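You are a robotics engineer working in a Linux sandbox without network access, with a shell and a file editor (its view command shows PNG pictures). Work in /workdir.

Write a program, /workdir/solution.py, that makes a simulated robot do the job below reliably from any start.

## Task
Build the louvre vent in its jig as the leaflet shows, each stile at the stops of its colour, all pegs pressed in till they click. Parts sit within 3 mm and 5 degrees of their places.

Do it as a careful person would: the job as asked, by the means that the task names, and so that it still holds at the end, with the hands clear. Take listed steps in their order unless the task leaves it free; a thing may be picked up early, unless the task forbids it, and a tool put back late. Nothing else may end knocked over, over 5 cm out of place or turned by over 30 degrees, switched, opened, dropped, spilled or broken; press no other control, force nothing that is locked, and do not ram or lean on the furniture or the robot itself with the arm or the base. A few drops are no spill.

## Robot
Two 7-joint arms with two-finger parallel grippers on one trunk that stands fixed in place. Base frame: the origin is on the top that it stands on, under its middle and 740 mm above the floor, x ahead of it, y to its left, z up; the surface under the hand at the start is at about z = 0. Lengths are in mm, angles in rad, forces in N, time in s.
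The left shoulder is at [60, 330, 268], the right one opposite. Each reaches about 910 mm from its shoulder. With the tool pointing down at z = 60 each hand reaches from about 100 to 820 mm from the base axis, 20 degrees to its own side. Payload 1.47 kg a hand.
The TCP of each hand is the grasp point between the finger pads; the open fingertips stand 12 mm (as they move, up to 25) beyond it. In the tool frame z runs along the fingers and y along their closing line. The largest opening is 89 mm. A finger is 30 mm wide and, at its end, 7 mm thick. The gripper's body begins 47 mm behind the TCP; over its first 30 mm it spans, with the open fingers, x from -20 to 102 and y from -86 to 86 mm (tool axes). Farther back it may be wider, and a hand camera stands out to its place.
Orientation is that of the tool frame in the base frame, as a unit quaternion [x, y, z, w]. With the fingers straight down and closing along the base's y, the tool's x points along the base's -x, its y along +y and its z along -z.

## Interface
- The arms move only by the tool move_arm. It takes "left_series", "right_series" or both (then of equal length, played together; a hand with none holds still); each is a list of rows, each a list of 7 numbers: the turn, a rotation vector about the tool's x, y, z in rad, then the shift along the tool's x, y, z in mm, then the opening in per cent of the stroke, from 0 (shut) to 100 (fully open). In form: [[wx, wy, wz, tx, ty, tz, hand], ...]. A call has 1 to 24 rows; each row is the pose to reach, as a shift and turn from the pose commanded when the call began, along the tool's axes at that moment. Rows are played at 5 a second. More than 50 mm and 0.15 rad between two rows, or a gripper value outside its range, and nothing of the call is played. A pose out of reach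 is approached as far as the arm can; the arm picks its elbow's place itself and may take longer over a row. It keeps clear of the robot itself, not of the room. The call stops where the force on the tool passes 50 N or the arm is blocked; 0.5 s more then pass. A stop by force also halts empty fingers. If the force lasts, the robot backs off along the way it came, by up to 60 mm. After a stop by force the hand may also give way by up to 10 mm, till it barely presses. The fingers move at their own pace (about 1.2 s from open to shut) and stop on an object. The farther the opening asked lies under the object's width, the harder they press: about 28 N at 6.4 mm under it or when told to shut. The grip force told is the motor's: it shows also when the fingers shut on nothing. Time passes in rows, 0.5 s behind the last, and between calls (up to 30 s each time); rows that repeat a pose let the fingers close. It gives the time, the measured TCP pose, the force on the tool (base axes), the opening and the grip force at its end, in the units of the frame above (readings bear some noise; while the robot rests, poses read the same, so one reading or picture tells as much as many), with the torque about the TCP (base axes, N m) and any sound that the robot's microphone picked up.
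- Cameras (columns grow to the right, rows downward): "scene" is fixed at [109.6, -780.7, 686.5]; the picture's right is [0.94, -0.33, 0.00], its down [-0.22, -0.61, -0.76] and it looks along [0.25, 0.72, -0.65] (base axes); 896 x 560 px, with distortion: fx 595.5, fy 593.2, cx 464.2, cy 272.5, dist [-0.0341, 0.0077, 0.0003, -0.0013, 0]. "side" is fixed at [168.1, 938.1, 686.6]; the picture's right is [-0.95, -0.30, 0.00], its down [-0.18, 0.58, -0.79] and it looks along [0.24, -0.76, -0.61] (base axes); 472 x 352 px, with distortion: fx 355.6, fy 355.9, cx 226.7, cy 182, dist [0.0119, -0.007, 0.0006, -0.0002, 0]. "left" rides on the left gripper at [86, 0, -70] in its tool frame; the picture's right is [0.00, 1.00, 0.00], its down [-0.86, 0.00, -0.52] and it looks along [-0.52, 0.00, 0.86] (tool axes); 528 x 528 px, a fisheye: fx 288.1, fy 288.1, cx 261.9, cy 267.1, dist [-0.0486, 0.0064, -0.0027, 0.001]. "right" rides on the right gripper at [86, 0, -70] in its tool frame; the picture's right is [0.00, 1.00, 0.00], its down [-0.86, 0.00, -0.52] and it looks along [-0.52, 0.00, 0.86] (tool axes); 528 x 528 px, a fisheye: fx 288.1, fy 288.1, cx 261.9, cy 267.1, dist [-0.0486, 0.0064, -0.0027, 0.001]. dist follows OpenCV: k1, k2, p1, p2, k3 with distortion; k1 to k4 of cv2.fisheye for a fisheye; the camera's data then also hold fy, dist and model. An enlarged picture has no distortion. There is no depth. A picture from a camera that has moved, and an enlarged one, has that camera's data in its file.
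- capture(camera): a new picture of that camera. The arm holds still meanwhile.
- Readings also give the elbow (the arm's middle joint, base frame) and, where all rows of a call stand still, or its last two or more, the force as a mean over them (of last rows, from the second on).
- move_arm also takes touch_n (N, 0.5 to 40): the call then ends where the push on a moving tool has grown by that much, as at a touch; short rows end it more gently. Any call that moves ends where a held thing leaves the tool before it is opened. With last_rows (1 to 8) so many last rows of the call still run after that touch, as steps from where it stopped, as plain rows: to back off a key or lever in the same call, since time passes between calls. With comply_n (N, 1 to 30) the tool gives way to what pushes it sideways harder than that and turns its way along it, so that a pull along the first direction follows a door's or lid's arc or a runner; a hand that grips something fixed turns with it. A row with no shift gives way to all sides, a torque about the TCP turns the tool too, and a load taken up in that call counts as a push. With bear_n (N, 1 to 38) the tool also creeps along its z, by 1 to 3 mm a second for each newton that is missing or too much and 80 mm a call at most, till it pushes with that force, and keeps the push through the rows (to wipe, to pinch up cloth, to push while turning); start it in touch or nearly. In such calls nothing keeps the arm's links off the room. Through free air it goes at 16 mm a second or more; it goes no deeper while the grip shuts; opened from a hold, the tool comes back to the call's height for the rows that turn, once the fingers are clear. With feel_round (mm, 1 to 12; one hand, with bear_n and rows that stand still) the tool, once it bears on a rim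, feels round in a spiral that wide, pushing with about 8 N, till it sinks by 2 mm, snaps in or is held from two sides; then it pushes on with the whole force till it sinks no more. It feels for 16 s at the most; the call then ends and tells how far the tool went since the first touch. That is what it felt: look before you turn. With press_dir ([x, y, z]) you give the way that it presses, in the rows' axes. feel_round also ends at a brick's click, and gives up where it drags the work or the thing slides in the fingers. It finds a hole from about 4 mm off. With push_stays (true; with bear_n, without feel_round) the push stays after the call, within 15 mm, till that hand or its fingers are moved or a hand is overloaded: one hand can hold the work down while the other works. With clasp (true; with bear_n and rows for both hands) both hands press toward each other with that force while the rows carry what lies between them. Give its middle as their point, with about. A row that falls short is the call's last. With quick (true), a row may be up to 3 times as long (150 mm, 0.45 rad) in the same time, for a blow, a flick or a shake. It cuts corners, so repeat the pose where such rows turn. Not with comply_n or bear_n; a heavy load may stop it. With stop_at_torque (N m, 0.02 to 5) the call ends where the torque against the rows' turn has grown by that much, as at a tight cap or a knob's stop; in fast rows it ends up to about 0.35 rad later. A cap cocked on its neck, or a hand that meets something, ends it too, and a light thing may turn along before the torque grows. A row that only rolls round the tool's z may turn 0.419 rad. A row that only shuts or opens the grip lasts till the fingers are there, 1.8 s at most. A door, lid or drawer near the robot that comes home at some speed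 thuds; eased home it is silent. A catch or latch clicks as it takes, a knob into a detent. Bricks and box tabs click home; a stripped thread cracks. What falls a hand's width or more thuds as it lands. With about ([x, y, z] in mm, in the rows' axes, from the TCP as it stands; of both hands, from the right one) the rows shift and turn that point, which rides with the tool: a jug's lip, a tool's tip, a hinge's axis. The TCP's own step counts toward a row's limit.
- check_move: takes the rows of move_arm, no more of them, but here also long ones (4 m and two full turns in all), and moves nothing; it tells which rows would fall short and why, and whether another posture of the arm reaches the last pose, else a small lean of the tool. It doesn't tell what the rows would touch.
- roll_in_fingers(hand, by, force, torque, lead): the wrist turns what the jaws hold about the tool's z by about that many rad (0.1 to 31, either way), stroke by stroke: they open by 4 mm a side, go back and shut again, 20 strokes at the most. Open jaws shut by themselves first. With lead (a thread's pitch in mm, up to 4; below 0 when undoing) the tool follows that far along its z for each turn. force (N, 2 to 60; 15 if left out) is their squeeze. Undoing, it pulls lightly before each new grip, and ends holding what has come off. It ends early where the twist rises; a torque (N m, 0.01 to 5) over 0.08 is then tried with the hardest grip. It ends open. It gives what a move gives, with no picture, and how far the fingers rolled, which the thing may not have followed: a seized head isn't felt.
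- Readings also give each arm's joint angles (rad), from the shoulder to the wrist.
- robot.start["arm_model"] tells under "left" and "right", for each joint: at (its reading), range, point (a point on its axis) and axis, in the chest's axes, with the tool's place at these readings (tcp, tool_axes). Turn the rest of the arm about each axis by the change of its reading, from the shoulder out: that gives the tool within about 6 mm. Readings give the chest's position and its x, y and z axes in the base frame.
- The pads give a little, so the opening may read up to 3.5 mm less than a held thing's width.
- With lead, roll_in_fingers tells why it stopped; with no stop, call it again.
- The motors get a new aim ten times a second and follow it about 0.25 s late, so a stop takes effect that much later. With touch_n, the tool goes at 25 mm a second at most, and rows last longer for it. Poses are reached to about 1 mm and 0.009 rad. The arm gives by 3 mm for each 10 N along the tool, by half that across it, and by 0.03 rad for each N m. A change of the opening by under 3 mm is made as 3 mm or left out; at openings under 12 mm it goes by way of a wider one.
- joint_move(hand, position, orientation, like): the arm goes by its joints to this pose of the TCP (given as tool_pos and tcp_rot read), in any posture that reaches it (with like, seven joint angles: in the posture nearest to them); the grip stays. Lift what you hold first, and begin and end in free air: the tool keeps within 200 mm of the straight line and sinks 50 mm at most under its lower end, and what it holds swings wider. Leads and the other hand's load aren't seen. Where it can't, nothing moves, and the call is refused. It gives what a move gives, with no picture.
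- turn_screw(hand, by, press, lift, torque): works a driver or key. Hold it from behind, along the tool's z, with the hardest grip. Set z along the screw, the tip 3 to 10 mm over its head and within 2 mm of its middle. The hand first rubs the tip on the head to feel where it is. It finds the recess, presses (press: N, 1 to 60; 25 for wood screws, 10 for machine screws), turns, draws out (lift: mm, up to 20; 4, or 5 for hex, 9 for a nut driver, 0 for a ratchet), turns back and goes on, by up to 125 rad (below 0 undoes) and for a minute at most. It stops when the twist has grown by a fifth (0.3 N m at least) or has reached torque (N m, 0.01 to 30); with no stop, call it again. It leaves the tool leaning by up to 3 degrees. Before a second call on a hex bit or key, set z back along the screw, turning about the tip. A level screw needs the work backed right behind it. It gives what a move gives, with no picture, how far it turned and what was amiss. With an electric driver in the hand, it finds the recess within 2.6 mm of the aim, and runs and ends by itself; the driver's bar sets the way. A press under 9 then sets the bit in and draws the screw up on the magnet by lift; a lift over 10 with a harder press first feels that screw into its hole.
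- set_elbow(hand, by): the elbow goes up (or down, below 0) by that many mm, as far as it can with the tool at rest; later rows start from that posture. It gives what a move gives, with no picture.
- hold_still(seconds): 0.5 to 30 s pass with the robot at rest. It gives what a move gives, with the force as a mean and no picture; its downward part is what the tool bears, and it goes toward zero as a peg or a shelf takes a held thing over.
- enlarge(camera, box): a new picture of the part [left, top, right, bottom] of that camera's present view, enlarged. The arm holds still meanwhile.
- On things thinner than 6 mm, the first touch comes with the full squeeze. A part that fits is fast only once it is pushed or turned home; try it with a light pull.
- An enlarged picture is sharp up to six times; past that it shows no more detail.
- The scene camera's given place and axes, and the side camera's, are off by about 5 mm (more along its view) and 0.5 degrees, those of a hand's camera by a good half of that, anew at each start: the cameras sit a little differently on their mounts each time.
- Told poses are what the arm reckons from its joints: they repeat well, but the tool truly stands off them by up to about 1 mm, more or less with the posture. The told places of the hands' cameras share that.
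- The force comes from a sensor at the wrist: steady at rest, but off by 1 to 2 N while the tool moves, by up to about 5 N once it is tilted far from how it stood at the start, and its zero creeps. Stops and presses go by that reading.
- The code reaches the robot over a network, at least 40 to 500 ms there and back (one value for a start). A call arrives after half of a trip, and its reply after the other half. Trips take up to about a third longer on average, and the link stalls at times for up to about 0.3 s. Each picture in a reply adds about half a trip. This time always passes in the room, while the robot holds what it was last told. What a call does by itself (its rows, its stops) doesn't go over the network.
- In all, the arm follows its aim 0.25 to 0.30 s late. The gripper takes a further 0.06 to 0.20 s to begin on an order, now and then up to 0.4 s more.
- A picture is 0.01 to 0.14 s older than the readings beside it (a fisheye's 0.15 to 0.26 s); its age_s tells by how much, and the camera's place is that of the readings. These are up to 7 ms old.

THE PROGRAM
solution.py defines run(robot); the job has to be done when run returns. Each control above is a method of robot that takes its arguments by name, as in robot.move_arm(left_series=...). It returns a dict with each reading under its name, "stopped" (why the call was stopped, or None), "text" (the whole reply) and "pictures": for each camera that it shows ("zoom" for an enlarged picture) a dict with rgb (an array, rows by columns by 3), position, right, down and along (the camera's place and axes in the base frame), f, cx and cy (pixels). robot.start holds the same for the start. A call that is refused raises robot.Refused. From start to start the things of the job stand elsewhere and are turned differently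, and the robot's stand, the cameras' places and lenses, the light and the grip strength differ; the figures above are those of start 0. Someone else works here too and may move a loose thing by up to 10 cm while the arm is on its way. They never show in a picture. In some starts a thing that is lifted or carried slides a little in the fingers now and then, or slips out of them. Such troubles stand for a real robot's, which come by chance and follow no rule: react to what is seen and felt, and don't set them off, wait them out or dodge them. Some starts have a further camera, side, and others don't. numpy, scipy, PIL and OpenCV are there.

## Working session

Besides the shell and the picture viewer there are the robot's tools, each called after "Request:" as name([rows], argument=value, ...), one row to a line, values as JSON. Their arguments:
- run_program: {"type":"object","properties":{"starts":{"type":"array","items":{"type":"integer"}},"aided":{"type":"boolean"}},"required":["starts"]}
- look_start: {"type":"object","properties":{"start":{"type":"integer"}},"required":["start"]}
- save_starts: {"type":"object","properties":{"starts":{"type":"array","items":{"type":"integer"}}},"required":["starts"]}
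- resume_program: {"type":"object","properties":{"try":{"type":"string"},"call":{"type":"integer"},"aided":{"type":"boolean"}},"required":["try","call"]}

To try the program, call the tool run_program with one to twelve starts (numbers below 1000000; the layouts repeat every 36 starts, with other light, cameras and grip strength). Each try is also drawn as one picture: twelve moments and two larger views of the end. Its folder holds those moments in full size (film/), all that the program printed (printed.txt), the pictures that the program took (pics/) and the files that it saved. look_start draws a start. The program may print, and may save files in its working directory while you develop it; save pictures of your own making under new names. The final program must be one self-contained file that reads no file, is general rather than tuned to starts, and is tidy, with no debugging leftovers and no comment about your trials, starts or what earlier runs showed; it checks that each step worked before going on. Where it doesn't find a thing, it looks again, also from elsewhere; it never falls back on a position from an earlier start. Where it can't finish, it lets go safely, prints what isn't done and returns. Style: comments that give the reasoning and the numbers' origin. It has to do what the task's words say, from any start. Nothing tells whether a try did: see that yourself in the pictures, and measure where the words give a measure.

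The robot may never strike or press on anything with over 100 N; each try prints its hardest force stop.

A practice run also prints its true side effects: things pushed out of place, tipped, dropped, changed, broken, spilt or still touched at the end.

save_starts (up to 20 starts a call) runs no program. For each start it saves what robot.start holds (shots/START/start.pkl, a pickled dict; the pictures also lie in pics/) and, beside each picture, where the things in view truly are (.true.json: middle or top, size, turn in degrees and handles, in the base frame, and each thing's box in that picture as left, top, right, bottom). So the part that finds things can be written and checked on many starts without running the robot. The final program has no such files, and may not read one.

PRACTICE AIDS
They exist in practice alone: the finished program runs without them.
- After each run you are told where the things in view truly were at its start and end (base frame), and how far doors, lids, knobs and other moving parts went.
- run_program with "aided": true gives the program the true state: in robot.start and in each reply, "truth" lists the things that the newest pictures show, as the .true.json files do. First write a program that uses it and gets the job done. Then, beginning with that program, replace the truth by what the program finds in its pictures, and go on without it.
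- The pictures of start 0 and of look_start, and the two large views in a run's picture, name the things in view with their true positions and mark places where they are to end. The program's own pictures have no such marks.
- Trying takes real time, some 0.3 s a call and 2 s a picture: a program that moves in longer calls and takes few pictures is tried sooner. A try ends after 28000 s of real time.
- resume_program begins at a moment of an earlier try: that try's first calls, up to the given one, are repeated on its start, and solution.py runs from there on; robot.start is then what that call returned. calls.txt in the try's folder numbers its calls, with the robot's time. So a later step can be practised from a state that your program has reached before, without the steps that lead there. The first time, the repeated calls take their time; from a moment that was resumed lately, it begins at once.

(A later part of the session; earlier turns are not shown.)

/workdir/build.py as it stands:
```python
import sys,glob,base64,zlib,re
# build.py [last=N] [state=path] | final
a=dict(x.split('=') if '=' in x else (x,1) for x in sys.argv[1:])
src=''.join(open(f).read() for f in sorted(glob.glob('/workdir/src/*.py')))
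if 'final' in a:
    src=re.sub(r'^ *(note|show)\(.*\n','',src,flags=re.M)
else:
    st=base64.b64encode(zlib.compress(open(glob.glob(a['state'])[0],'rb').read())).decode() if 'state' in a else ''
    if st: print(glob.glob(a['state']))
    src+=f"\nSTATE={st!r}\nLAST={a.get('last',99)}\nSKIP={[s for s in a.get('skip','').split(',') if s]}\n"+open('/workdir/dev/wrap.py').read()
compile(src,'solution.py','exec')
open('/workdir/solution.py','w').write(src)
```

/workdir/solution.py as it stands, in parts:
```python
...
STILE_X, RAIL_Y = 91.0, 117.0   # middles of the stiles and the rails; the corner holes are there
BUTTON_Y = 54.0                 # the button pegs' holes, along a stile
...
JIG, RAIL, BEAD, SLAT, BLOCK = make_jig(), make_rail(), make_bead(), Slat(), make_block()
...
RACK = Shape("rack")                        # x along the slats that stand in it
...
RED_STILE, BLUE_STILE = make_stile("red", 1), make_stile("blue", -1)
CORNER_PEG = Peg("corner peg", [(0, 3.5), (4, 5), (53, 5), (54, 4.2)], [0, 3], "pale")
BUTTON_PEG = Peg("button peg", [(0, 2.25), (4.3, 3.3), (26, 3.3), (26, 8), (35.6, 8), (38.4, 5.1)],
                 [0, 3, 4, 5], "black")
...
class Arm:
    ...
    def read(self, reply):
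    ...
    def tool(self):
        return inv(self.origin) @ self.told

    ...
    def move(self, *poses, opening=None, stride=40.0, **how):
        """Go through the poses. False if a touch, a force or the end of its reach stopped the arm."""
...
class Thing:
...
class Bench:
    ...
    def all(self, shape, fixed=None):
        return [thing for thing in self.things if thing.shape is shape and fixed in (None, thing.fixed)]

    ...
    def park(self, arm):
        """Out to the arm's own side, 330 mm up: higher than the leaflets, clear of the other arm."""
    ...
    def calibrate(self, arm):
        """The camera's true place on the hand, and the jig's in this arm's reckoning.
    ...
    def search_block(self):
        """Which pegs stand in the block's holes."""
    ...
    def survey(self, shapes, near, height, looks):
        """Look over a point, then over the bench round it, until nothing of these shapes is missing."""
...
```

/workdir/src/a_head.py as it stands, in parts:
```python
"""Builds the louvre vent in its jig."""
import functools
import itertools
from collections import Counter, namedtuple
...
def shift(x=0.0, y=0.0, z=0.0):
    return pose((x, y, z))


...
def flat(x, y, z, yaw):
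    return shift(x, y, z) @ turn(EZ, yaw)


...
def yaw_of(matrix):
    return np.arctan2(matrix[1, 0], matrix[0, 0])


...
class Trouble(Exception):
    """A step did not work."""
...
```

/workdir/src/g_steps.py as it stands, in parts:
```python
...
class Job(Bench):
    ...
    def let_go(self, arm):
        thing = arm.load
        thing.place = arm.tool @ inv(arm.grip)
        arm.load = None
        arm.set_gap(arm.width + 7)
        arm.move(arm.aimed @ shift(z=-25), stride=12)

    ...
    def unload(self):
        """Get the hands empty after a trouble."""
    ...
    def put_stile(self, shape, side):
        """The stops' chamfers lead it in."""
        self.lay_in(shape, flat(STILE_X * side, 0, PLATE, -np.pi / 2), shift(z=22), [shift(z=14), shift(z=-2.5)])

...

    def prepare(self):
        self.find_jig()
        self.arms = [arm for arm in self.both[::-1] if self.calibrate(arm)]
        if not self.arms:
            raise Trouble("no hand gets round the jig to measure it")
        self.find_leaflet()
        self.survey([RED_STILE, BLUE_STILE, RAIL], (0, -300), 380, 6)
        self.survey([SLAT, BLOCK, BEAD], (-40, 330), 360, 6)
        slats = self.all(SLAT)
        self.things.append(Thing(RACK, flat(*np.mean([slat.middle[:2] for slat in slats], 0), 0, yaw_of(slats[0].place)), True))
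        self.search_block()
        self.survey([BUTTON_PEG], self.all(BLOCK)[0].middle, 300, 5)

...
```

```bash
cd /workdir; cat src/f_bench.py
```

```text
# ---------------------------------------------------------------------------------------------
# The bench: what stands on it, and how a hand gets about without touching it
# ---------------------------------------------------------------------------------------------

class Thing:
    def __init__(self, shape, place, fixed=False):
        self.shape, self.place = shape, place
        self.fixed = fixed      # part of the room, or already in its place in the vent
        self.clicked = False
        self.views = []         # of a thing that rests at an unknown height and tilt: where it was found

    @property
    def middle(self):
        return apply(self.place, self.shape.middle)

    @property
    def standing(self):
        return self.place[2, 2] > 0.9

    def solids(self, grow=0.0):
        return self.shape.solids(self.place, grow)


# How a thing can rest: its pose but for x, y and yaw, the height of its top, and the share of its
# edges that a true find shows (look-alikes stay below it).
Rest = namedtuple("Rest", "pose top share")
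RESTS = {
    RED_STILE: [Rest(np.eye(4), 40, 0.6)],
    BLUE_STILE: [Rest(np.eye(4), 40, 0.6)],
    RAIL: [Rest(np.eye(4), 40, 0.62)],
    SLAT: [Rest(shift(z=30), 52, 0.55)],
    BLOCK: [Rest(np.eye(4), BLOCK_TOP, 0.6)],
    BEAD: [Rest(np.eye(4), 12, 0.65)],
    CORNER_PEG: [Rest(shift(z=5) @ turn(EY, np.pi / 2) @ shift(z=-27), 5, 0.52)],
    BUTTON_PEG: [Rest(shift(7, 0, 7.85) @ turn(EY, np.radians(79)) @ shift(z=-26), 6, 0.52),    # on tip and head
                 Rest(shift(7, 0, 8) @ turn(EY, np.pi / 2) @ shift(z=-26), 8, 0.52)],           # on its head's side
}


def on_its_side(shape, half_width, roll=np.pi / 2):
    return Rest(shift(z=half_width) @ turn(EX, roll) @ shift(z=-shape.middle[2]), 2 * half_width, 0.58)


FALLEN = {shape: rests[:1] for shape, rests in RESTS.items()}       # how it can rest after a fall
FALLEN[SLAT] = [on_its_side(SLAT, 4)]
FALLEN[RAIL].append(on_its_side(RAIL, 15))
for stile in (RED_STILE, BLUE_STILE):
    FALLEN[stile] += [on_its_side(stile, 16), on_its_side(stile, 16, -np.pi / 2)]
LEVELS = (0, PLATE, 24, 38, FRAME_TOP, FRAME_TOP + 12)      # tops that a part may fall on
KIT = {RED_STILE: 1, BLUE_STILE: 1, RAIL: 2, SLAT: 5, BLOCK: 1, BEAD: 2, CORNER_PEG: 4, BUTTON_PEG: 4}


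def on_side(place):
    return abs(place[2, 1]) > 0.8


def in_axes_of(place, turns, shifts):
    """A spread that is given about and along the bench's axes, in the axes of a thing."""
    mix = place[:3, :3].T ** 2
    return np.sqrt(np.r_[mix @ np.square(turns), mix @ np.square(shifts)])


class Bench:
    def __init__(self, robot):
        self.both = [Arm(robot, side) for side in ("right", "left")]
        self.arms = self.both           # those that can work at the jig
        self.back = np.inf              # the hands keep in front of this x
        self.active = None
        self.things = []

    def all(self, shape, fixed=None):
        return [thing for thing in self.things if thing.shape is shape and fixed in (None, thing.fixed)]

    def solids(self, *but):
        return [one for thing in self.things if thing not in but and thing.shape is not POST
                for one in thing.solids(-0.25)]

    # ----- Getting about

    def room(self, tool, gap, but=None, load=()):
        """How far the hand, and the boxes that it carries, stay from all other things."""
        boxes = [*hand_boxes(gap), *load]
        middles = np.array([(tool @ middle)[:3, 3] for middle, _ in boxes])
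        spans = np.array([np.abs((tool @ middle)[:3, :3]) @ half for middle, half in boxes])
        # Only the fingers may come down to the bench itself.
        room = min(60, (middles - spans)[4:, 2].min(), self.back - (middles + spans)[:, 0].max())
        for thing in self.things:
            if thing is not but and np.linalg.norm(thing.place[:3, 3] - tool[:3, 3]) < thing.shape.radius + 330:
                centre = apply(inv(tool), thing.place[:3, 3])[None]
                near = [one for one in (load if thing.shape is POST else boxes)
                        if distances(centre, [one])[0] < thing.shape.radius + room]
                if near:
                    room = min(room, distances(apply(inv(tool) @ thing.place, thing.shape.skin), near).min())
                if near and room < 12:      # a finger's corner may point between the skin's points
                    room = min(room, distances(apply(tool, finger_corners(gap)), thing.solids()).min())
        return room

    def routes(self, arm, goal, gap):
        """Ways up, across and down: first the low ones that keep 25 mm from everything, then the freest."""
        load = arm.load.shape.solids(inv(arm.grip)) if arm.load else ()
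        start, tight = arm.aimed, []
        if apart(start, goal) < 12 and angle_apart(start, goal) < 0.1:
            yield [goal]
        for height, round_about in itertools.product((110, 140, 170, 230, 340), (False, True)):
            way = [shift(z=max(0, height - end[2, 3])) @ end for end in (start, goal)]
            if round_about:
                way.insert(1, arm.detour(*way))
            steps = arm.between(way, 35, 0.3)[:-1]
            room = min([self.room(tool, gap, arm.load, load) for tool in steps], default=60)
            cramped = min([np.hypot(*arm.posture(tool)[3][:2]) for tool in steps], default=200) < 172
            way = [tool for tool in way if apart(tool, start) > 1 and apart(tool, goal) > 1] + [goal]
            if room >= 25 and not cramped:
                yield way
            else:
                tight.append((min(room, 25) - 10 * cramped, -len(tight), way))
        tight.sort(reverse=True)
        yield from (way for room, _, way in tight if room >= min(8, tight[0][0]))

    def travel(self, arm, goal, opening=None):
        self.use(arm)
        for _ in range(3):
            routes = self.routes(arm, goal, max(arm.gap, opening or 0))
            first = next(routes)
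            way = next(filter(arm.can_follow, itertools.chain([first], routes)), first)
            arm.move(*way, goal, opening=opening)       # the last pose twice, to come to rest
            if arm.stopped:
                raise Trouble(f"the {arm.side} hand was stopped on its way: {arm.stopped}")
            arm.raise_elbow()
            if apart(arm.tool, goal) < 2.5 and angle_apart(arm.tool, goal) < 0.03:
                return
        raise Trouble(f"the {arm.side} hand fell short of its aim")

    def park(self, arm):
        """Out to the arm's own side, 330 mm up: higher than the leaflets, clear of the other arm."""
        bearing = 1.0 if arm.side == "left" else -1.0
        goal = inv(arm.origin) @ flat(*arm.told_shoulder[:2], 330, bearing) @ shift(330) @ HALF_TURN @ DOWN
        for _ in range(3):
            if apart(arm.tool, goal) > 20:
                routes = self.routes(arm, goal, arm.gap)
                first = next(routes)
                arm.move(*next(filter(arm.can_follow, itertools.chain([first], routes)), first))
                arm.raise_elbow()

    def use(self, arm):
        """One arm works at a time."""
        if arm is not self.active:
            for other in self.both:
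                if other is not arm:
                    self.park(other)
            self.active = arm

    def view_pose(self, arm, point, distance, yaw, slant):
        """The camera looks at the point from that far, slant rad off the plumb line."""
        tool = turn(EZ, yaw) @ turn(EY, np.arctan2(-arm.camera[0, 2], arm.camera[2, 2]) - slant) @ DOWN
        return pose(point - distance * (tool @ arm.camera)[:3, 2] - (tool @ arm.camera)[:3, 3]) @ tool

    def look_over(self, point, height):
        """Bring a camera over a point, or as near to that as a hand gets. Returns its arm, or None."""
        options = []
        for arm, yaw, back in itertools.product(self.arms, np.arange(12) * np.pi / 6, (0, 70, 140, 210)):
            spot = point[:2] + back * unit(arm.shoulder[:2] + (380, 0) - point[:2])
            # The hand hides what lies far toward the fingers, so the point is kept 12 degrees
            # from the camera's plumb line.
            tool = flat(*spot, height + CAMERA_AT[2], yaw) @ shift(CAMERA_AT[0] - 0.2 * height) @ DOWN
            cost = arm.strain(tool) + back / 25 + 2.5 * (arm is not self.active) + angle_apart(arm.tool, tool) / 4
            options.append((cost, len(options), arm, tool))
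        for cost, _, arm, tool in sorted(options):
            if cost < np.inf and self.room(tool, FULL_GAP) > 25:
                self.use(arm)
                if arm.reaches([tool]):
                    self.travel(arm, tool, FULL_GAP)
                    return arm
        return None

    # ----- The jig, and each camera's calibration on it

    def jig_views(self):
        """The pictures from the start, then new ones from high up, near and far from each shoulder."""
        for arm in self.arms:
            yield arm.first_view
        for arm, (x, y) in itertools.product(self.arms, ((340, -200), (340, 100), (480, -100))):
            side = 1 if arm.side == "left" else -1
            self.travel(arm, flat(*(arm.shoulder[:2] + (x, y * side)), 380, np.pi) @ DOWN, FULL_GAP)
            yield arm.look()

    def find_jig(self):
        """From here on, all poses are in the jig's frame."""
        for view in self.jig_views():
            plan = Plan(view, view.eye + 100 * view.frame[:3, 2], 420, PLATE, 2.0)
            for guess in itertools.islice(plan.search(JIG, np.eye(4), 0.04), 2):
                guess = max(guess, guess @ HALF_TURN, key=lambda place: plan.looks_like(JIG, place, np.mean))
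                place, share = fit([view], JIG, guess, [0.005, 0.005, 0.04, 5, 5, 4], 5)
                if share > 0.55 and plan.looks_like(JIG, place, np.mean) > 0.3:
                    origin = flat(*place[:2, 3], 0, yaw_of(place))
                    for arm in self.arms:
                        arm.origin = origin
                    feet = [(0, 0)] + [arm.told_shoulder[:2] for arm in self.arms]
                    self.things = [Thing(JIG, np.eye(4), True)]
                    self.things += [Thing(POST, inv(origin) @ shift(*foot), True) for foot in feet]
                    return
        raise Trouble("the jig was not found")

    def find_leaflet(self):
        """It is the one tall thing near the work. Until it is found, the hands stay above it."""
        for spot in ((60, 0), (100, -150), (100, 150)):
            arm = self.look_over(np.array(spot, float), 420)
            if arm is None:
                continue
            view = arm.look()
            plan = Plan(view, (150, spot[1]), 400, 0, 3.0)
            for guess in itertools.islice(plan.search(LEAFLET, np.eye(4), 0.03), 3):
                place, share = fit([view], LEAFLET, guess, [0.002, 0.03, 0.04, 20, 20, 1], 18)
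                if share > 0.78:
                    self.things.append(Thing(LEAFLET, place, True))
                    self.back = place[0, 3] + LEAFLET_FOOT      # a wall stands somewhere behind it
                    return
        raise Trouble("the leaflet was not found")

    def calibrate(self, arm):
        """The camera's true place on the hand, and the jig's in this arm's reckoning.

        The jig is measured from several sides and slants. Only the right camera place makes all
        these measurements agree. False if the arm does not get to enough of these views.
        """
        outward = np.arctan2(*-arm.shoulder[1::-1]) + np.pi
        cameras, jigs = [], []
        for twist, slant in ((1.7, 0.15), (1.7, 0.85), (0, 0.55), (0, 0.1), (-1.7, 0.15), (-1.7, 0.85)):
            tools = [self.view_pose(arm, PLATE * EZ + np.r_[out * unit(-arm.shoulder[:2]), 0], 270, outward + twist, slant)
                     for out in (0, 50, -50, 100)]
            tool = min(tools, key=arm.strain)
            if arm.strain(tool) == np.inf or self.room(tool, FULL_GAP) < 25:
                continue
            self.use(arm)
            if not arm.reaches([tool]):
                continue
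            self.travel(arm, tool, FULL_GAP)
            view, others = arm.look(), self.solids(*self.all(JIG))
            place, _ = fit([view], JIG, np.eye(4), [0.02] * 3 + [8] * 3, 10, others)
            place, share = fit([view], JIG, place, [0.02] * 3 + [8] * 3, 2, others)
            if share > 0.45:
                cameras.append(view.told)
                jigs.append(inv(view.frame) @ place)
        if len(jigs) < 4:
            return False

        def misses(twelve):
            mount, origin = from_six(twelve[:6]), arm.origin @ from_six(twelve[6:])
            errors = [to_six(inv(origin) @ camera @ mount @ jig) / ([0.002] * 3 + [0.4] * 3)
                      for camera, jig in zip(cameras, jigs)]
            return np.concatenate([*errors, twelve[:6] / ([0.006] * 3 + [4] * 3)])

        twelve = np.zeros(12)
        for loss in ("soft_l1", "cauchy"):      # the second all but ignores a view that was misread
            twelve = optimize.least_squares(misses, twelve, x_scale=([0.01] * 3 + [1] * 3) * 2, loss=loss, f_scale=2).x
        arm.mount, arm.origin = from_six(twelve[:6]), arm.origin @ from_six(twelve[6:])
        note("calib", arm.side, len(jigs), twelve[:3] * 1000, twelve[3:6], twelve[6:9] * 1000, twelve[9:], np.abs(misses(np.r_[twelve[:6], np.zeros(6)]))[:-6].reshape(-1, 6).max(1))
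        return True

    # ----- The loose parts

    def guesses_for(self, view, thing):
        """Poses near a resting thing's own to start fits from, since a fit may catch a wrong edge."""
        shape = thing.shape
        if not isinstance(shape, Peg):
            return [thing.place @ shift(y=aside) for aside in (0, 3.5, -3.5, 7, -7)]
        if thing.standing or thing.views:
            return [thing.place @ shift(x, y) for x, y in itertools.product((0, 2.5, -2.5), repeat=2)]
        # A lying peg rolls, and its shadow is as dark as itself: it is searched for anew.
        plan, middle = Plan(view, thing.middle, 1.1 * shape.length, thing.middle[2], 0.6), shift(z=shape.length / 2)
        finds = []
        for rest in RESTS[shape]:
            places = itertools.islice(plan.search(shape, rest.pose, 0.07), 4)
            finds += [place @ middle for place in places if apart(place @ middle, thing.place @ middle) < 15][:1]
        if shape is CORNER_PEG:     # its two ends look much alike
            finds += [place @ turn(EX, np.pi) for place in finds]
        return [place @ shift(y=aside) @ turn(EX, swing) @ inv(middle)
                for aside in (0, 1.3, -1.3, 2.6, -2.6) for swing in (0, 0.08, -0.08) for place in finds] or [thing.place]

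    def measure(self, view, thing, reach, widely=False, but=None):
        """Fit a resting thing anew. Returns its pose and the share of its edges that were found."""
        spin = min(0.1, reach / thing.shape.radius)
        tilt, rise = (0.1, 6) if thing.views else (0.01, 1)
        spread = in_axes_of(thing.place, (tilt, tilt, spin), (reach, reach, rise))
        if thing.shape is SLAT and thing.standing and not thing.views:
            spread[[0, 1, 5]] = 0.06, 0, 1.5        # its slot in the rack lets it lean, but holds it level
        guesses = self.guesses_for(view, thing) if widely else [thing.place]
        views = [view] + [other for other in thing.views if other is not view]
        return best_fit(views, thing.shape, guesses, spread, reach, self.solids(thing, but))

    def overlaps(self, shape, place, depth=1.5):
        points = apply(place, shape.skin)
        return [thing for thing in self.things
                if (thing.shape, shape) != (RACK, SLAT) and (distances(points, thing.solids()) < -depth).mean() > 0.03]

    def look_at(self, arm, thing):
        if isinstance(thing.shape, Peg):
            return arm.look(apply(thing.place, thing.shape.body(1e4) * 1.3))
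        return arm.look()

    def search(self, arm, view, shape, centre, radius):
        """Add to the known things what the view shows of this shape."""
        small = isinstance(shape, Peg)
        for rest in RESTS[shape]:
            plan, known = Plan(view, centre, radius, rest.top, 1.25 if small else 2.0), self.solids()
            guesses = (Thing(shape, guess) for guess in plan.search(shape, rest.pose, 0.13 if small else 0.04))
            guesses = (thing for thing in itertools.islice(guesses, 60)
                       if not hidden(np.array([[*thing.middle[:2], rest.top]]), view.eye, known)[0])
            finds = []
            for thing in itertools.islice(guesses, KIT[shape] + 4):
                thing.place, share = self.measure(view, thing, 2.0 if small else 5.0)
                looks = plan.looks_like(shape, thing.place)
                in_sight = view.sees(apply(thing.place, shape.skin)).mean()
                note("cand", shape.name, thing.middle, share, looks, in_sight) if share > 0.4 and looks > 0.1 else 0
                if share > (0.42 if small else rest.share) and looks > 0.25 and in_sight > 0.85 and thing.middle[0] < self.back:
                    finds.append((share + looks / 4, len(finds), thing))
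            for _, _, thing in sorted(finds, reverse=True):
                if len(self.all(shape)) == KIT[shape] or self.overlaps(shape, thing.place):
                    continue
                if small:
                    # A peg is only some 30 pixels long, and shadows pass for one. Enlarged, they don't.
                    close = self.look_at(arm, thing)
                    thing.place, share = self.measure(close, thing, 1.5, widely=True)
                    note("close", thing.middle, share)
                    show(close, [thing], "close")
                    if share < rest.share or self.overlaps(shape, thing.place):
                        continue
                self.things.append(thing)

    def search_fallen(self, arm, view, shape, centre, hints):
        """Add a thing that may have come to rest anywhere near centre: on its side, or on other
        things. hints are poses in a seat or a slot that it may have dropped into."""
        small = isinstance(shape, Peg)
        known = [(middle, half + 2) for middle, half in self.solids()]
        guesses = [hint for hint in hints if view.sees(hint[None, :3, 3])[0]]
        for rest, level in itertools.product(FALLEN[shape], LEVELS):
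            plan = Plan(view, centre, 130 + shape.radius, level + rest.top, 1.25 if small else 2.0)
            places = itertools.islice(plan.search(shape, shift(z=level) @ rest.pose, 0.13 if small else 0.04), 25)
            guesses += itertools.islice((place for place in places if not hidden(
                np.array([[*apply(place, shape.middle)[:2], plan.z + 3]]), view.eye, known)[0]), 2)
        finds = []
        for guess in guesses:
            thing = Thing(shape, guess)
            thing.views = [view]
            thing.place, share = self.measure(view, thing, 2.0 if small else 6.0)
            if small and share > 0.35:
                thing.views = [self.look_at(arm, thing)]
            if share > 0.35:
                thing.place, share = self.measure(thing.views[0], thing, 1.5 if small else 3.0, widely=small)
            # Holes and grooves are not left out of the boxes, so a part in its seat overlaps them.
            clash = [other for other in self.overlaps(shape, thing.place, 3.5)
                     if other.shape is shape or not any(guess is hint for hint in hints)]
            note("fallen", shape.name, to_six(thing.place), share, len(clash), any(guess is hint for hint in hints)) if share > 0.4 else 0
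            if share > RESTS[shape][0].share and not clash and shape.lowest(thing.place) > -4:
                finds.append((share, len(finds), thing))
        if finds:
            self.things.append(max(finds)[2])
            show(max(finds)[2].views[0], [max(finds)[2]], "fallen")

    def search_block(self):
        """Which pegs stand in the block's holes."""
        for block in self.all(BLOCK):
            arm = self.look_over(block.middle, 210)
            view = arm.look(np.vstack([apply(shift(z=z) @ block.place, BLOCK.body(1e4)) for z in (0, 38)]))
            block.place = max((self.measure(view, Thing(BLOCK, block.place @ spin), 4.0, but=block) for spin in (np.eye(4), HALF_TURN)),
                              key=lambda result: result[1])[0]
            top = np.median(view.brightness(apply(block.place, [(x, 0, BLOCK_TOP) for x in BLOCK_HOLES])))
            for x, y in itertools.product(BLOCK_HOLES, (18, -18)):
                foot = block.place @ shift(x, y, BLOCK_FLOOR)
                # A pale peg fills its hole with light; a black one shows by its outline.
                light = np.median(view.brightness(apply(foot, lattice(box(-2, 2, -2, 2, 12, 12), 2)))) / top
                share = fit([view], BUTTON_PEG, foot, [0.03, 0.03, 0, 0.7, 0.7, 0.7], 1.5, block.solids(-0.25))[1]
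                shape = CORNER_PEG if y > 0 and light > 0.45 else BUTTON_PEG if share > 0.5 else None
                note("hole", x, y, light, share)
                if shape in self.missing(KIT) and self.overlaps(shape, foot) in ([], [block]):
                    self.things.append(Thing(shape, foot))

    def missing(self, shapes):
        return [shape for shape in shapes if len(self.all(shape)) < KIT[shape]]

    def survey(self, shapes, near, height, looks):
        """Look over a point, then over the bench round it, until nothing of these shapes is missing."""
        grid = np.array(list(itertools.product((-120, 60, 240), (-440, -250, 0, 250, 440))), float)
        near = np.array(near[:2], float)
        spots = sorted((spot for spot in grid if np.linalg.norm(spot - near) > 60),
                       key=lambda spot: np.linalg.norm(spot - near))
        for spot in [near, *spots][:looks]:
            if not self.missing(shapes):
                break
            arm = self.look_over(spot, height)
            view = arm and arm.look()
            for shape in self.missing(shapes) if arm else ():
                self.search(arm, view, shape, spot, 1.1 * height)

    def find_again(self, lost, hints):
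        """Look for a thing that was moved or fell: from above its last place, then from round about."""
        shape, count = lost.shape, len(self.all(lost.shape))
        if isinstance(shape, Peg) and lost.standing and distances(lost.place[None, :3, 3], [
                one for block in self.all(BLOCK) for one in block.solids()])[0] < 0:
            # It stood in the block, which may have been moved with all that stands in it.
            self.things = [thing for thing in self.things if thing.shape is not BLOCK
                           and (thing.fixed or not isinstance(thing.shape, Peg) or not thing.standing)]
            self.survey([BLOCK], lost.middle, 300, 5)
            self.search_block()
        for aside in ((0, 0), (0, 110), (0, -110), (-110, 0), (110, 0)):
            arm = len(self.all(shape)) <= count and self.look_over(lost.middle[:2] + aside, 270)
            if not arm:
                continue
            view = arm.look()
            # Whatever moved this thing may have moved its neighbours.
            for thing in [thing for thing in self.things if not thing.fixed and apart(thing.place, lost.place) < 160]:
                if (not (isinstance(thing.shape, Peg) and thing.standing) and thing.shape is not BLOCK
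                        and view.sees(apply(thing.place, thing.shape.skin)).all() and not self.confirm(arm, thing, 2.0, view=view)):
                    self.things.remove(thing)
            for other in self.missing(KIT):
                self.search(arm, view, other, lost.middle, 300)
            if len(self.all(shape)) <= count:
                self.search_fallen(arm, view, shape, lost.middle, hints)

    def confirm(self, arm, thing, reach, widely=False, view=None):
        """Measure a resting thing from where the hand is. False if it is not there any more."""
        if view is None or isinstance(thing.shape, Peg):
            view = self.look_at(arm, thing)
        place, share = self.measure(view, thing, reach, widely)
        note("confirm", thing.shape.name, arm.side, share, to_six(inv(thing.place) @ place))
        show(view, [Thing(thing.shape, place)], "take")
        if share > (0.3 if thing.shape is CORNER_PEG else 0.5):
            thing.place = place
            return True
        return False
```

Request:
resume_program(try="016_start11", call=612, aided=true)

```text
start 11: the program ran to its end; ended at 1029 s after 61 calls; force stops 0; side effects: none; picture: runs/017_start11/film.png
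truly, at the start (base frame, mm): red-marked stile middle [275.0, -539.0, 20.0], turned -4.0 degrees; lapped rail middle [255.0, -675.0, 20.0], turned -84.0 degrees; cover bead middle [330.0, 84.0, 6.0], turned -10.0 degrees; blue-marked stile middle [312.0, -603.0, 20.0], turned 1.0 degrees; lapped rail middle [396.0, -754.0, 20.0], turned 102.0 degrees; cover bead middle [285.0, 210.0, 6.0], turned -2.0 degrees; louvre slat middle [169.0, -11.0, 30.0], turned 92.0 degrees; louvre slat middle [178.0, -39.0, 30.0], turned 92.0 degrees; louvre slat middle [186.0, -68.0, 30.0], turned 92.0 degrees; louvre slat middle [195.0, -97.0, 30.0], turned 92.0 degrees; louvre slat middle [203.0, -126.0, 30.0], turned 92.0 degrees; corner peg middle [539.0, -55.0, 35.0], turned -88.0 degrees; button peg middle [442.0, -72.0, 6.0], turned 103.0 degrees; corner peg middle [540.0, -89.0, 35.0], turned -88.0 degrees; button peg middle [450.0, 12.0, 6.0], turned 54.0 degrees; corner peg middle [542.0, -123.0, 35.0], turned -88.0 degrees
truly, at the end (base frame, mm): red-marked stile middle [224.0, -334.0, 32.0], turned -90.0 degrees; lapped rail middle [314.0, -452.0, 32.0], turned -90.0 degrees; cover bead middle [224.0, -335.0, 58.0], turned -90.0 degrees; blue-marked stile middle [406.0, -335.0, 32.0], turned -90.0 degrees; lapped rail middle [315.0, -218.0, 32.0], turned 90.0 degrees; cover bead middle [407.0, -335.0, 58.0], turned -90.0 degrees; louvre slat middle [314.0, -407.0, 33.0], turned 90.0 degrees; louvre slat middle [314.0, -371.0, 33.0], turned 90.0 degrees; louvre slat middle [316.0, -335.0, 33.0], turned 90.0 degrees; louvre slat middle [316.0, -299.0, 33.0], turned 90.0 degrees; louvre slat middle [316.0, -263.0, 33.0], turned 90.0 degrees; corner peg middle [406.0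, -218.0, 43.0], turned -100.0 degrees; button peg middle [406.0, -389.0, 57.0], turned -169.0 degrees; corner peg middle [224.0, -217.0, 43.0], turned 179.0 degrees; button peg middle [223.0, -389.0, 57.0], turned 91.0 degrees; corner peg middle [406.0, -452.0, 43.0], turned -121.0 degrees
[620] button peg: the button peg did not click
[673] end 27 button peg 248s cpu 5s
```

```bash
cd /workdir/runs/017_start11; cat notes.txt; cut -c1-330 log.txt | grep -v check_move
```

```text
[612] ===== 24 button peg 0s
[617] touch <[ 0.1 -0.1  0.1] [  0.6  -0.3 -13.7]> [-0.1 -0.6  1.4]
[618] press <[0.1 0.4 0. ] [  0.6  -0.9 -13. ]> [-0.3 -0.2 23.8] 0
[619] press <[ 0.1  0.3 -0. ] [  0.6  -1.1 -12.8]> [-0.2 -1.3 39.9] 0
[620] !! button peg: the button peg did not click
[622] take <[-180.    0.    0.] [ 0.  -0.  52.4]> (np.float64(16.0), np.float64(26.0), 0)
[626] confirm button peg right 0.51 <[-0.1  0.8  0. ] [ 1.1  0.1 -1.7]>
[626]       true-est take [-1.3 -0.7  2.3]
[628] confirm button peg right 0.56 <[-0.3  1.1 -0. ] [-1.1 -0.2 -0.4]>
[628]       true-est take [-0.5 -0.6  2.7]
[630] eased <[ 0.2 -0.  -0. ] [0.9 1.2 7.7]> [-0.1 -0.7  1.1] 0
[641] touch <[-0.2 -0.1 -0. ] [ 0.3  0.5 -6.2]> [ 0.  -0.7  0.6]
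[642] press <[ 0.1  0.3 -0. ] [-0.3  1.1  0.6]> [-1.1 -0.3 22.1] 1
[643] ===== 25 button peg 154s
[649] touch <[0.2 0.1 0.3] [ -0.6   0.3 -10.5]> [-0.2 -0.4  0.7]
[650] press <[ 0.1 -0.  -0.1] [-1.6 -2.5  0.1]> [-0.8  0.4 10.7] 1
[651] ===== 26 button peg 186s
[657] touch <[-0.4 -0.   0. ] [ -2.1   0.4 -12. ]> [ 0.1 -0.4  0.1]
[658] press <[-0.5  0.3 -0.1] [ 0.1  0.1 -0.4]> [ 2.9  2.7 21.1] 1
[659] ===== 27 button peg 211s
[668] touch <[-0.2  0.1  0.2] [-2.   0.3 -6.9]> [ 0.2  0.1 -0.1]
[669] press <[-0.5  0.2  0.2] [-1.3 -0.8 -0.1]> [-0.7  3.8 21.5] 1
[670] ===== ALL DONE
[673] !! end 27 button peg 248s cpu 5s
616 move_arm right {'right_series': 20} 3.2s 945.6 [ 405.8 -388.9  127.3] [-0.1 -0.4  0. ] 0.0 [ 2.19 -0.35 -2.19  2.08  2.77 -0.89 -1.35] None
617 move_arm right {'right_series': 6, 'touch_n': 3} 4.4s 947.0 [ 406.3 -388.9  114.7] [-0.1 -0.6  1.4] 0.0 [ 2.2  -0.38 -2.19  2.09  2.74 -0.87 -1.32] stopped in row 4 (right hand): the force on the tool changed by as much as was asked; the commanded pose now lies on the row's line, as far along as the tool got {'stopped in row
618 move_arm right {'right_series': 10, 'bear_n': 22, 'comply_n': 1} 17.4s 949.6 [ 406.9 -388.9  114. ] [-0.3 -0.2 23.8] 0.0 [ 2.2  -0.38 -2.19  2.09  2.72 -0.87 -1.3 ] None {'left_mean force': [0.39, 0.13, -0.21], 'right_mean force': [-1.0, -0.47, 19.94]}
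619 move_arm right {'right_series': 10, 'bear_n': 38, 'comply_n': 1} 16.0s 952.2 [ 407.1 -388.9  113.8] [-0.2 -1.3 39.9] 0.0 [ 2.2  -0.39 -2.18  2.09  2.72 -0.87 -1.3 ] None {'left_mean force': [0.4, 0.13, -0.19], 'right_mean force': [-0.76, -1.06, 37.01]}
620 move_arm right {'right_series': 1} 4.4s 953.0 [ 401.5 -388.6  124.7] [ 0.2 -0.4 -0.2] 0.0 [ 2.15 -0.37 -2.13  2.09  2.74 -0.9  -1.32] None
624 move_arm right {'right_series': 16} 2.2s 957.2 [ 406.7 -388.5  173.5] [ 0.  -0.3  0.1] 26.1 [ 1.86 -0.58 -1.66  2.05  2.49 -1.14 -2.63] None
625 set_elbow right {'hand': 'right', 'by': 250} 0.6s 958.3 [ 406.9 -388.4  173.2] [ 0.  -0.3  0.1] 26.1 [ 1.99 -0.36 -1.93  2.02  2.74 -1.03 -2.89] None {'right hand out of reach, approached as far as the arm can': 'row 1'}
626 enlarge None {'camera': 'right', 'box': [216, 211, 304, 299]} 0.6s
627 move_arm right {'right_series': 4, 'touch_n': 6} 2.2s 962.3 [ 407.6 -387.5  101.6] [ 0.2 -0.5  0.1] 26.1 [ 2.05 -0.57 -1.93  2.12  2.46 -0.94 -2.61] None
628 enlarge None {'camera': 'right', 'box': [199, 267, 323, 390]} 0.6s
629 move_arm right {'right_series': 1} 4.5s 963.6 [ 407.6 -387.5  101.7] [ 0.2 -0.4  0.1] 15.7 [ 2.05 -0.57 -1.93  2.12  2.46 -0.94 -2.61] None {'left_mean force': [0.39, 0.11, -0.24], 'right_mean force': [0.19, -0.52, 0.15]}
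630 move_arm right {'right_series': 3, 'bear_n': 12, 'feel_round': 3} 59.8s 971.5 [ 408.4 -388.8   94. ] [-0.1 -0.7  1.1] 15.7 [ 2.05 -0.6  -1.92  2.13  2.42 -0.94 -2.58] stopped in row 3 (right hand): it sank and bears again, or is held from two sides; the commanded pose is now the measured one {'left_mean force': [0.37, 0.1, -
631 move_arm right {'right_series': 1} 4.5s 972.5 [ 408.4 -388.8   94. ] [ 0.1 -0.7  0.2] 22.9 [ 2.05 -0.6  -1.92  2.13  2.42 -0.94 -2.58] None {'left_mean force': [0.36, 0.1, -0.23], 'right_mean force': [-0.01, -0.65, 0.41]}
632 move_arm right {'right_series': 3} 0.7s 973.6 [ 408.4 -388.2  119.1] [ 0.1 -0.5 -0.1] 22.9 [ 2.   -0.58 -1.85  2.1   2.46 -1.   -2.61] None
639 move_arm right {'right_series': 12} 2.1s 977.1 [ 409.  -388.4  126.1] [ 0.1 -0.4  0.2] 0.0 [ 2.13 -0.46 -2.06  2.05  2.64 -0.97 -1.75] None
640 set_elbow right {'hand': 'right', 'by': 250} 1.1s 978.5 [ 409.1 -388.5  126.6] [ 0.1 -0.4  0.1] 0.0 [ 2.69 -0.28 -2.79  2.02  3.01 -0.9  -2.12] None {'right hand out of reach, approached as far as the arm can': 'row 1'}
641 move_arm right {'right_series': 6, 'touch_n': 3} 4.3s 980.3 [ 408.7 -389.3  107.1] [ 0.  -0.7  0.6] 0.0 [ 2.56 -0.34 -2.63  2.04  2.92 -0.86 -2.03] stopped in row 6 (right hand): the force on the tool changed by as much as was asked; the commanded pose now lies on the row's line, as far along as the tool got {'stopped in row
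642 move_arm right {'right_series': 10, 'bear_n': 22, 'comply_n': 1} 17.5s 982.9 [ 407.7 -389.   100.4] [-1.1 -0.3 22.1] 0.0 [ 2.55 -0.34 -2.62  2.06  2.9  -0.83 -2.01] None {'left_mean force': [0.32, 0.1, -0.17], 'right_mean force': [-1.73, -0.51, 17.46], 'heard': 'snap'}
643 move_arm right {'right_series': 1} 3.8s 983.6 [ 405.7 -389.2  125.7] [ 0.2 -0.6  0.1] 0.0 [ 2.44 -0.32 -2.49  2.03  2.89 -0.92 -2.  ] None
647 move_arm right {'right_series': 23} 3.8s 989.5 [ 406.8 -279.9  126.9] [ 0.2 -0.5  0.2] 0.0 [ 2.19 -1.   -1.51  2.19  2.09 -1.3  -3.  ] None
648 set_elbow right {'hand': 'right', 'by': 250} 0.9s 990.5 [ 407.  -280.1  127.1] [ 0.  -0.6  0.1] 0.0 [ 2.19 -0.91 -1.55  2.17  2.15 -1.23 -3.06] None {'right hand out of reach, approached as far as the arm can': 'row 1'}
649 move_arm right {'right_series': 6, 'touch_n': 3} 4.7s 992.1 [ 406.7 -281.   111.4] [-0.2 -0.4  0.7] 0.0 [ 2.2  -0.92 -1.58  2.19  2.12 -1.2  -3.04] stopped in row 5 (right hand): the force on the tool changed by as much as was asked; the commanded pose now lies on the row's line, as far along as the tool got {'stopped in row
650 move_arm right {'right_series': 10, 'bear_n': 22, 'comply_n': 1} 17.8s 994.6 [ 403.7 -280.5  100.8] [-0.8  0.4 10.7] 0.0 [ 2.21 -0.93 -1.6   2.21  2.1  -1.18 -3.02] None {'left_mean force': [0.33, 0.02, -0.21], 'right_mean force': [-2.77, -0.67, 15.91], 'heard': 'snap'}
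651 move_arm right {'right_series': 1} 3.3s 995.4 [ 405.7 -280.9  127.5] [ 0.1 -0.4 -0.2] 0.0 [ 2.19 -0.92 -1.54  2.18  2.15 -1.24 -3.05] None
655 move_arm right {'right_series': 9} 1.7s 998.4 [ 227.5 -386.2  126.3] [ 0.3 -0.4  0.2] 0.0 [ 1.46 -0.83 -1.17  2.71  2.33 -1.24 -2.69] None
656 set_elbow right {'hand': 'right', 'by': 250} 0.9s 999.5 [ 228.4 -385.7  126.4] [ 0.3 -0.4  0.1] 0.0 [ 1.23 -0.48 -1.09  2.65  2.56 -1.02 -3.04] None {'right hand out of reach, approached as far as the arm can': 'row 1'}
657 move_arm right {'right_series': 6, 'touch_n': 3} 3.7s 1001.0 [ 228.6 -385.8  112.5] [ 0.1 -0.4  0.1] 0.0 [ 1.33 -0.51 -1.18  2.67  2.5  -1.   -2.97] stopped in row 5 (right hand): the force on the tool changed by as much as was asked; the commanded pose now lies on the row's line, as far along as the tool got {'stopped in ro
658 move_arm right {'right_series': 10, 'bear_n': 22, 'comply_n': 1} 13.8s 1003.6 [ 228.4 -385.6  100.7] [ 2.9  2.7 21.1] 0.0 [ 1.36 -0.48 -1.22  2.69  2.48 -0.95 -2.96] None {'left_mean force': [0.2, -0.21, -0.11], 'right_mean force': [2.44, 2.18, 14.82], 'heard': 'snap'}
659 move_arm right {'right_series': 1} 3.7s 1004.3 [ 225.3 -386.5  126.8] [ 0.3 -0.4  0. ] 0.0 [ 1.33 -0.63 -1.14  2.67  2.46 -1.11 -2.9 ] None
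661 move_arm right {'right_series': 13} 2.4s 1007.7 [ 239.8 -607.3  330.9] [-0.2 -0.3 -0.2] 0.0 [ 0.9  -0.62 -1.27  1.79  2.54 -1.57 -2.44] None
662 set_elbow right {'hand': 'right', 'by': 250} 0.9s 1008.9 [ 239.5 -607.6  330.9] [ 0.2 -0.1  0.2] 0.0 [ 0.74 -0.24 -1.5   1.74  2.89 -1.43 -2.85] None {'right hand out of reach, approached as far as the arm can': 'row 1'}
666 move_arm left {'left_series': 22} 4.7s 1015.0 [ 223.6 -281.5  128.5] [ 0.3  0.  -0.4] 0.0 [ 0.85  0.75  0.66  1.41 -0.48  1.13  1.57] None
667 set_elbow left {'hand': 'left', 'by': 250} 1.0s 1016.2 [ 223.2 -280.9  127.9] [-0.2 -0.4  0.2] 0.0 [ 1.18  0.65  0.17  1.43 -0.12  1.06  1.37] None {'left hand out of reach, approached as far as the arm can': 'row 1'}
668 move_arm left {'left_series': 6, 'touch_n': 3} 5.1s 1018.1 [ 222.7 -281.9  107. ] [ 0.2  0.1 -0.1] 0.0 [ 1.19  0.67  0.17  1.45 -0.13  1.02  1.38] stopped in row 6 (left hand): the force on the tool changed by as much as was asked; the commanded pose now lies on the row's line, as far along as the tool got {'stopped in row 6
669 move_arm left {'left_series': 10, 'bear_n': 22, 'comply_n': 1} 12.9s 1020.7 [ 223.4 -280.8  100.2] [-0.7  3.8 21.5] 0.0 [ 1.18  0.68  0.17  1.47 -0.13  0.99  1.38] None {'left_mean force': [-0.53, 3.44, 15.95], 'right_mean force': [0.11, -0.27, 0.18], 'heard': 'snap'}
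670 move_arm left {'left_series': 1} 3.5s 1021.6 [ 223.2 -277.   116.8] [0.3 0.1 0.2] 0.0 [ 1.19  0.67  0.17  1.42 -0.13  1.08  1.38] None
672 move_arm left {'left_series': 23} 4.3s 1027.0 [237.2 608.8 325.7] [-0.1 -0.1 -0.5] 0.0 [ 0.48 -1.09 -0.84  2.15 -0.73  1.82  0.79] None
673 set_elbow left {'hand': 'left', 'by': 250} 1.6s 1028.9 [237.5 608.6 325.8] [ 0.   0.  -0.1] 0.0 [-0.87 -0.5  -0.11  2.23 -0.05  1.42  0.05] None {'left hand out of reach, approached as far as the arm can': 'row 1'}
```

View /workdir/runs/017_start11/film.png

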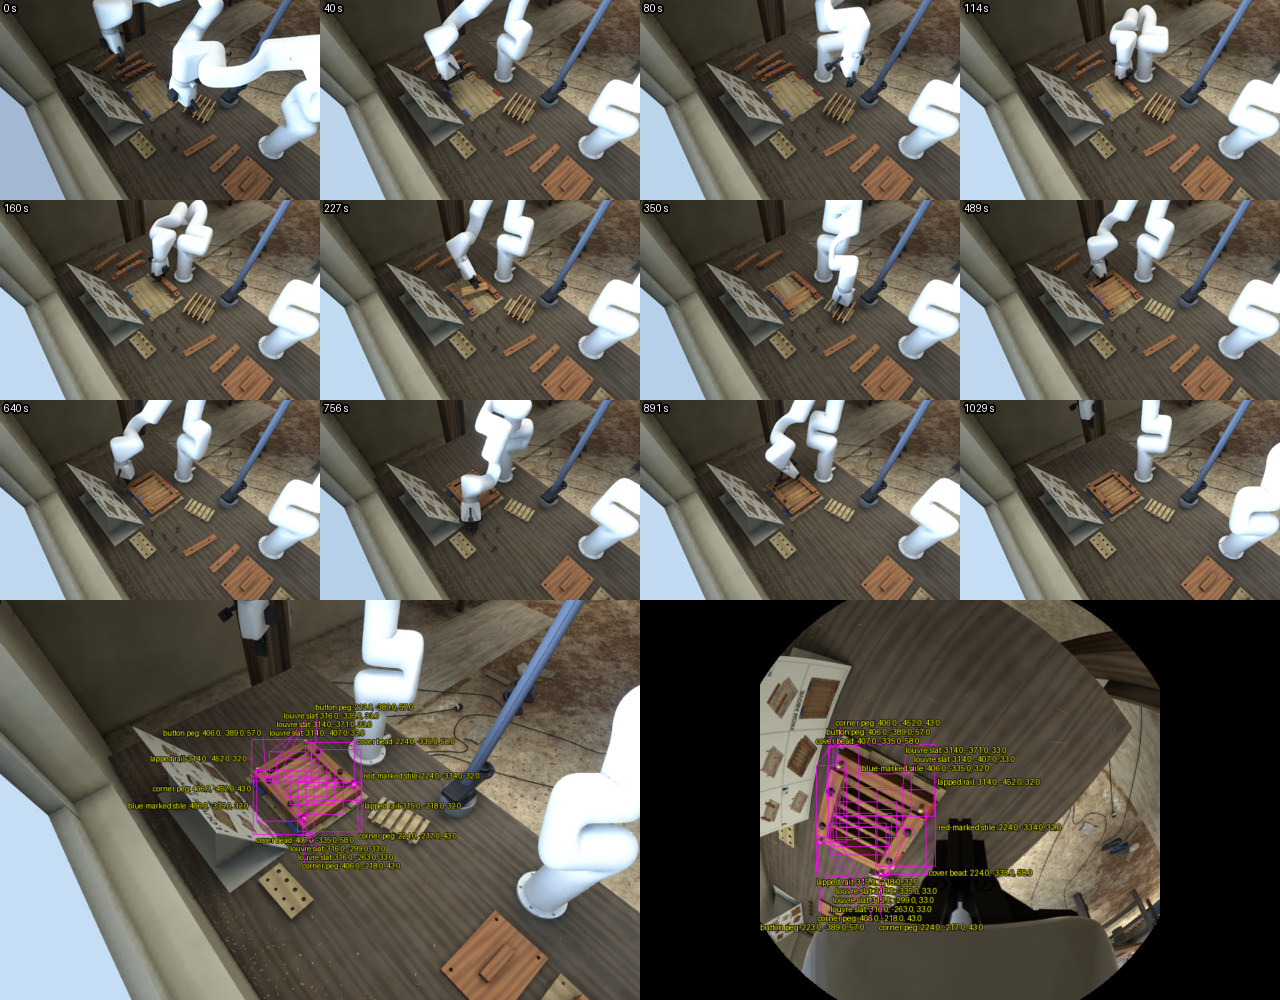

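```bash
cd /workdir; cat dev/sub.py; python3 - <<'EOF'
import re
p='src/g_steps.py'
s=open(p).read()
i=s.index("    def prepare(self):")
s=s[:i]+'''    def calibrate_arms(self):
        able = [arm for arm in self.both[::-1] if self.calibrate(arm)]
        if not able:
            raise Trouble("no hand gets round the jig to measure it")
        self.arms = able

    def find_parts(self):
        """All of the kit, before any of it is touched: each part is also in the way of the others."""
        self.survey([RED_STILE, BLUE_STILE, RAIL], (0, -300), 380, 6)
        self.survey([SLAT, BLOCK, BEAD], (-40, 330), 360, 6)
        slats = self.all(SLAT)
        if slats:
            middle = np.mean([slat.middle[:2] for slat in slats], 0)
            self.things = [thing for thing in self.things if thing.shape is not RACK]
            self.things.append(Thing(RACK, flat(*middle, 0, yaw_of(slats[0].place)), True))
        self.search_block()
        self.survey([BUTTON_PEG], self.all(BLOCK)[0].middle if self.all(BLOCK) else (0, 300), 300, 5)

    def steps(self):
        """The leaflet's steps in their order, each with its name."""
        yield "find the jig", self.find_jig
        yield "calibrate the cameras", self.calibrate_arms
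        yield "find the leaflet", self.find_leaflet
        yield "find the parts", self.find_parts
        yield "red stile", lambda: self.put_stile(RED_STILE, -1)
        yield "blue stile", lambda: self.put_stile(BLUE_STILE, 1)
        for k in range(-2, 3):
            yield f"slat {k + 3}", functools.partial(self.put_slat, k)
        for side in (-1, 1):
            yield "rail", functools.partial(self.put_rail, side)
        for step, rail, x in itertools.product((self.put_peg, self.press_peg), self.all(RAIL), (-STILE_X, STILE_X)):
            yield "corner peg", functools.partial(step, CORNER_PEG, rail, shift(x, 0, 40))
        for stile in self.all(RED_STILE) + self.all(BLUE_STILE):
            yield "cover bead", functools.partial(self.put_bead, stile)
        for step, bead, x in itertools.product((self.put_peg, self.press_peg), self.all(BEAD), (-BUTTON_Y, BUTTON_Y)):
            yield "button peg", functools.partial(step, BUTTON_PEG, bead, shift(x, 0, 12))

    def finish(self):
        """Leave nothing in the fingers, and take the hands out of the way."""
        failures = (Trouble, Stuck, self.both[0].robot.Refused)
        with contextlib.suppress(*failures):
            self.unload()
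        for arm in self.both:
            with contextlib.suppress(*failures):
                if arm.load:        # no free place was found for it: it is set down where it is
                    arm.move(shift(z=-arm.tool[2, 3]) @ arm.aimed, stride=5, touch_n=4)
                    self.let_go(arm)
            arm.load = None
            with contextlib.suppress(*failures):
                self.park(arm)
'''
open(p,'w').write(s)
p='src/a_head.py'
s=open(p).read()
s=s.replace("import functools\n","import contextlib\nimport functools\n")
open(p,'w').write(s)
EOF
python3 build.py; grep -n "import" solution.py | head -20
```

```text
def sub(f,*pairs):
    f='/workdir/'+f
    s=open(f).read()
    for a,b in zip(pairs[::2],pairs[1::2]):
        assert s.count(a)==1,(f,a,s.count(a)); s=s.replace(a,b)
    open(f,'w').write(s)
2:import contextlib
3:import functools
4:import itertools
5:from collections import Counter, namedtuple
7:import cv2
8:import numpy as np
9:from scipy import ndimage, optimize
10:from scipy.spatial.transform import Rotation
1893:import pickle, base64, time, traceback, zlib
1901:import builtins
```

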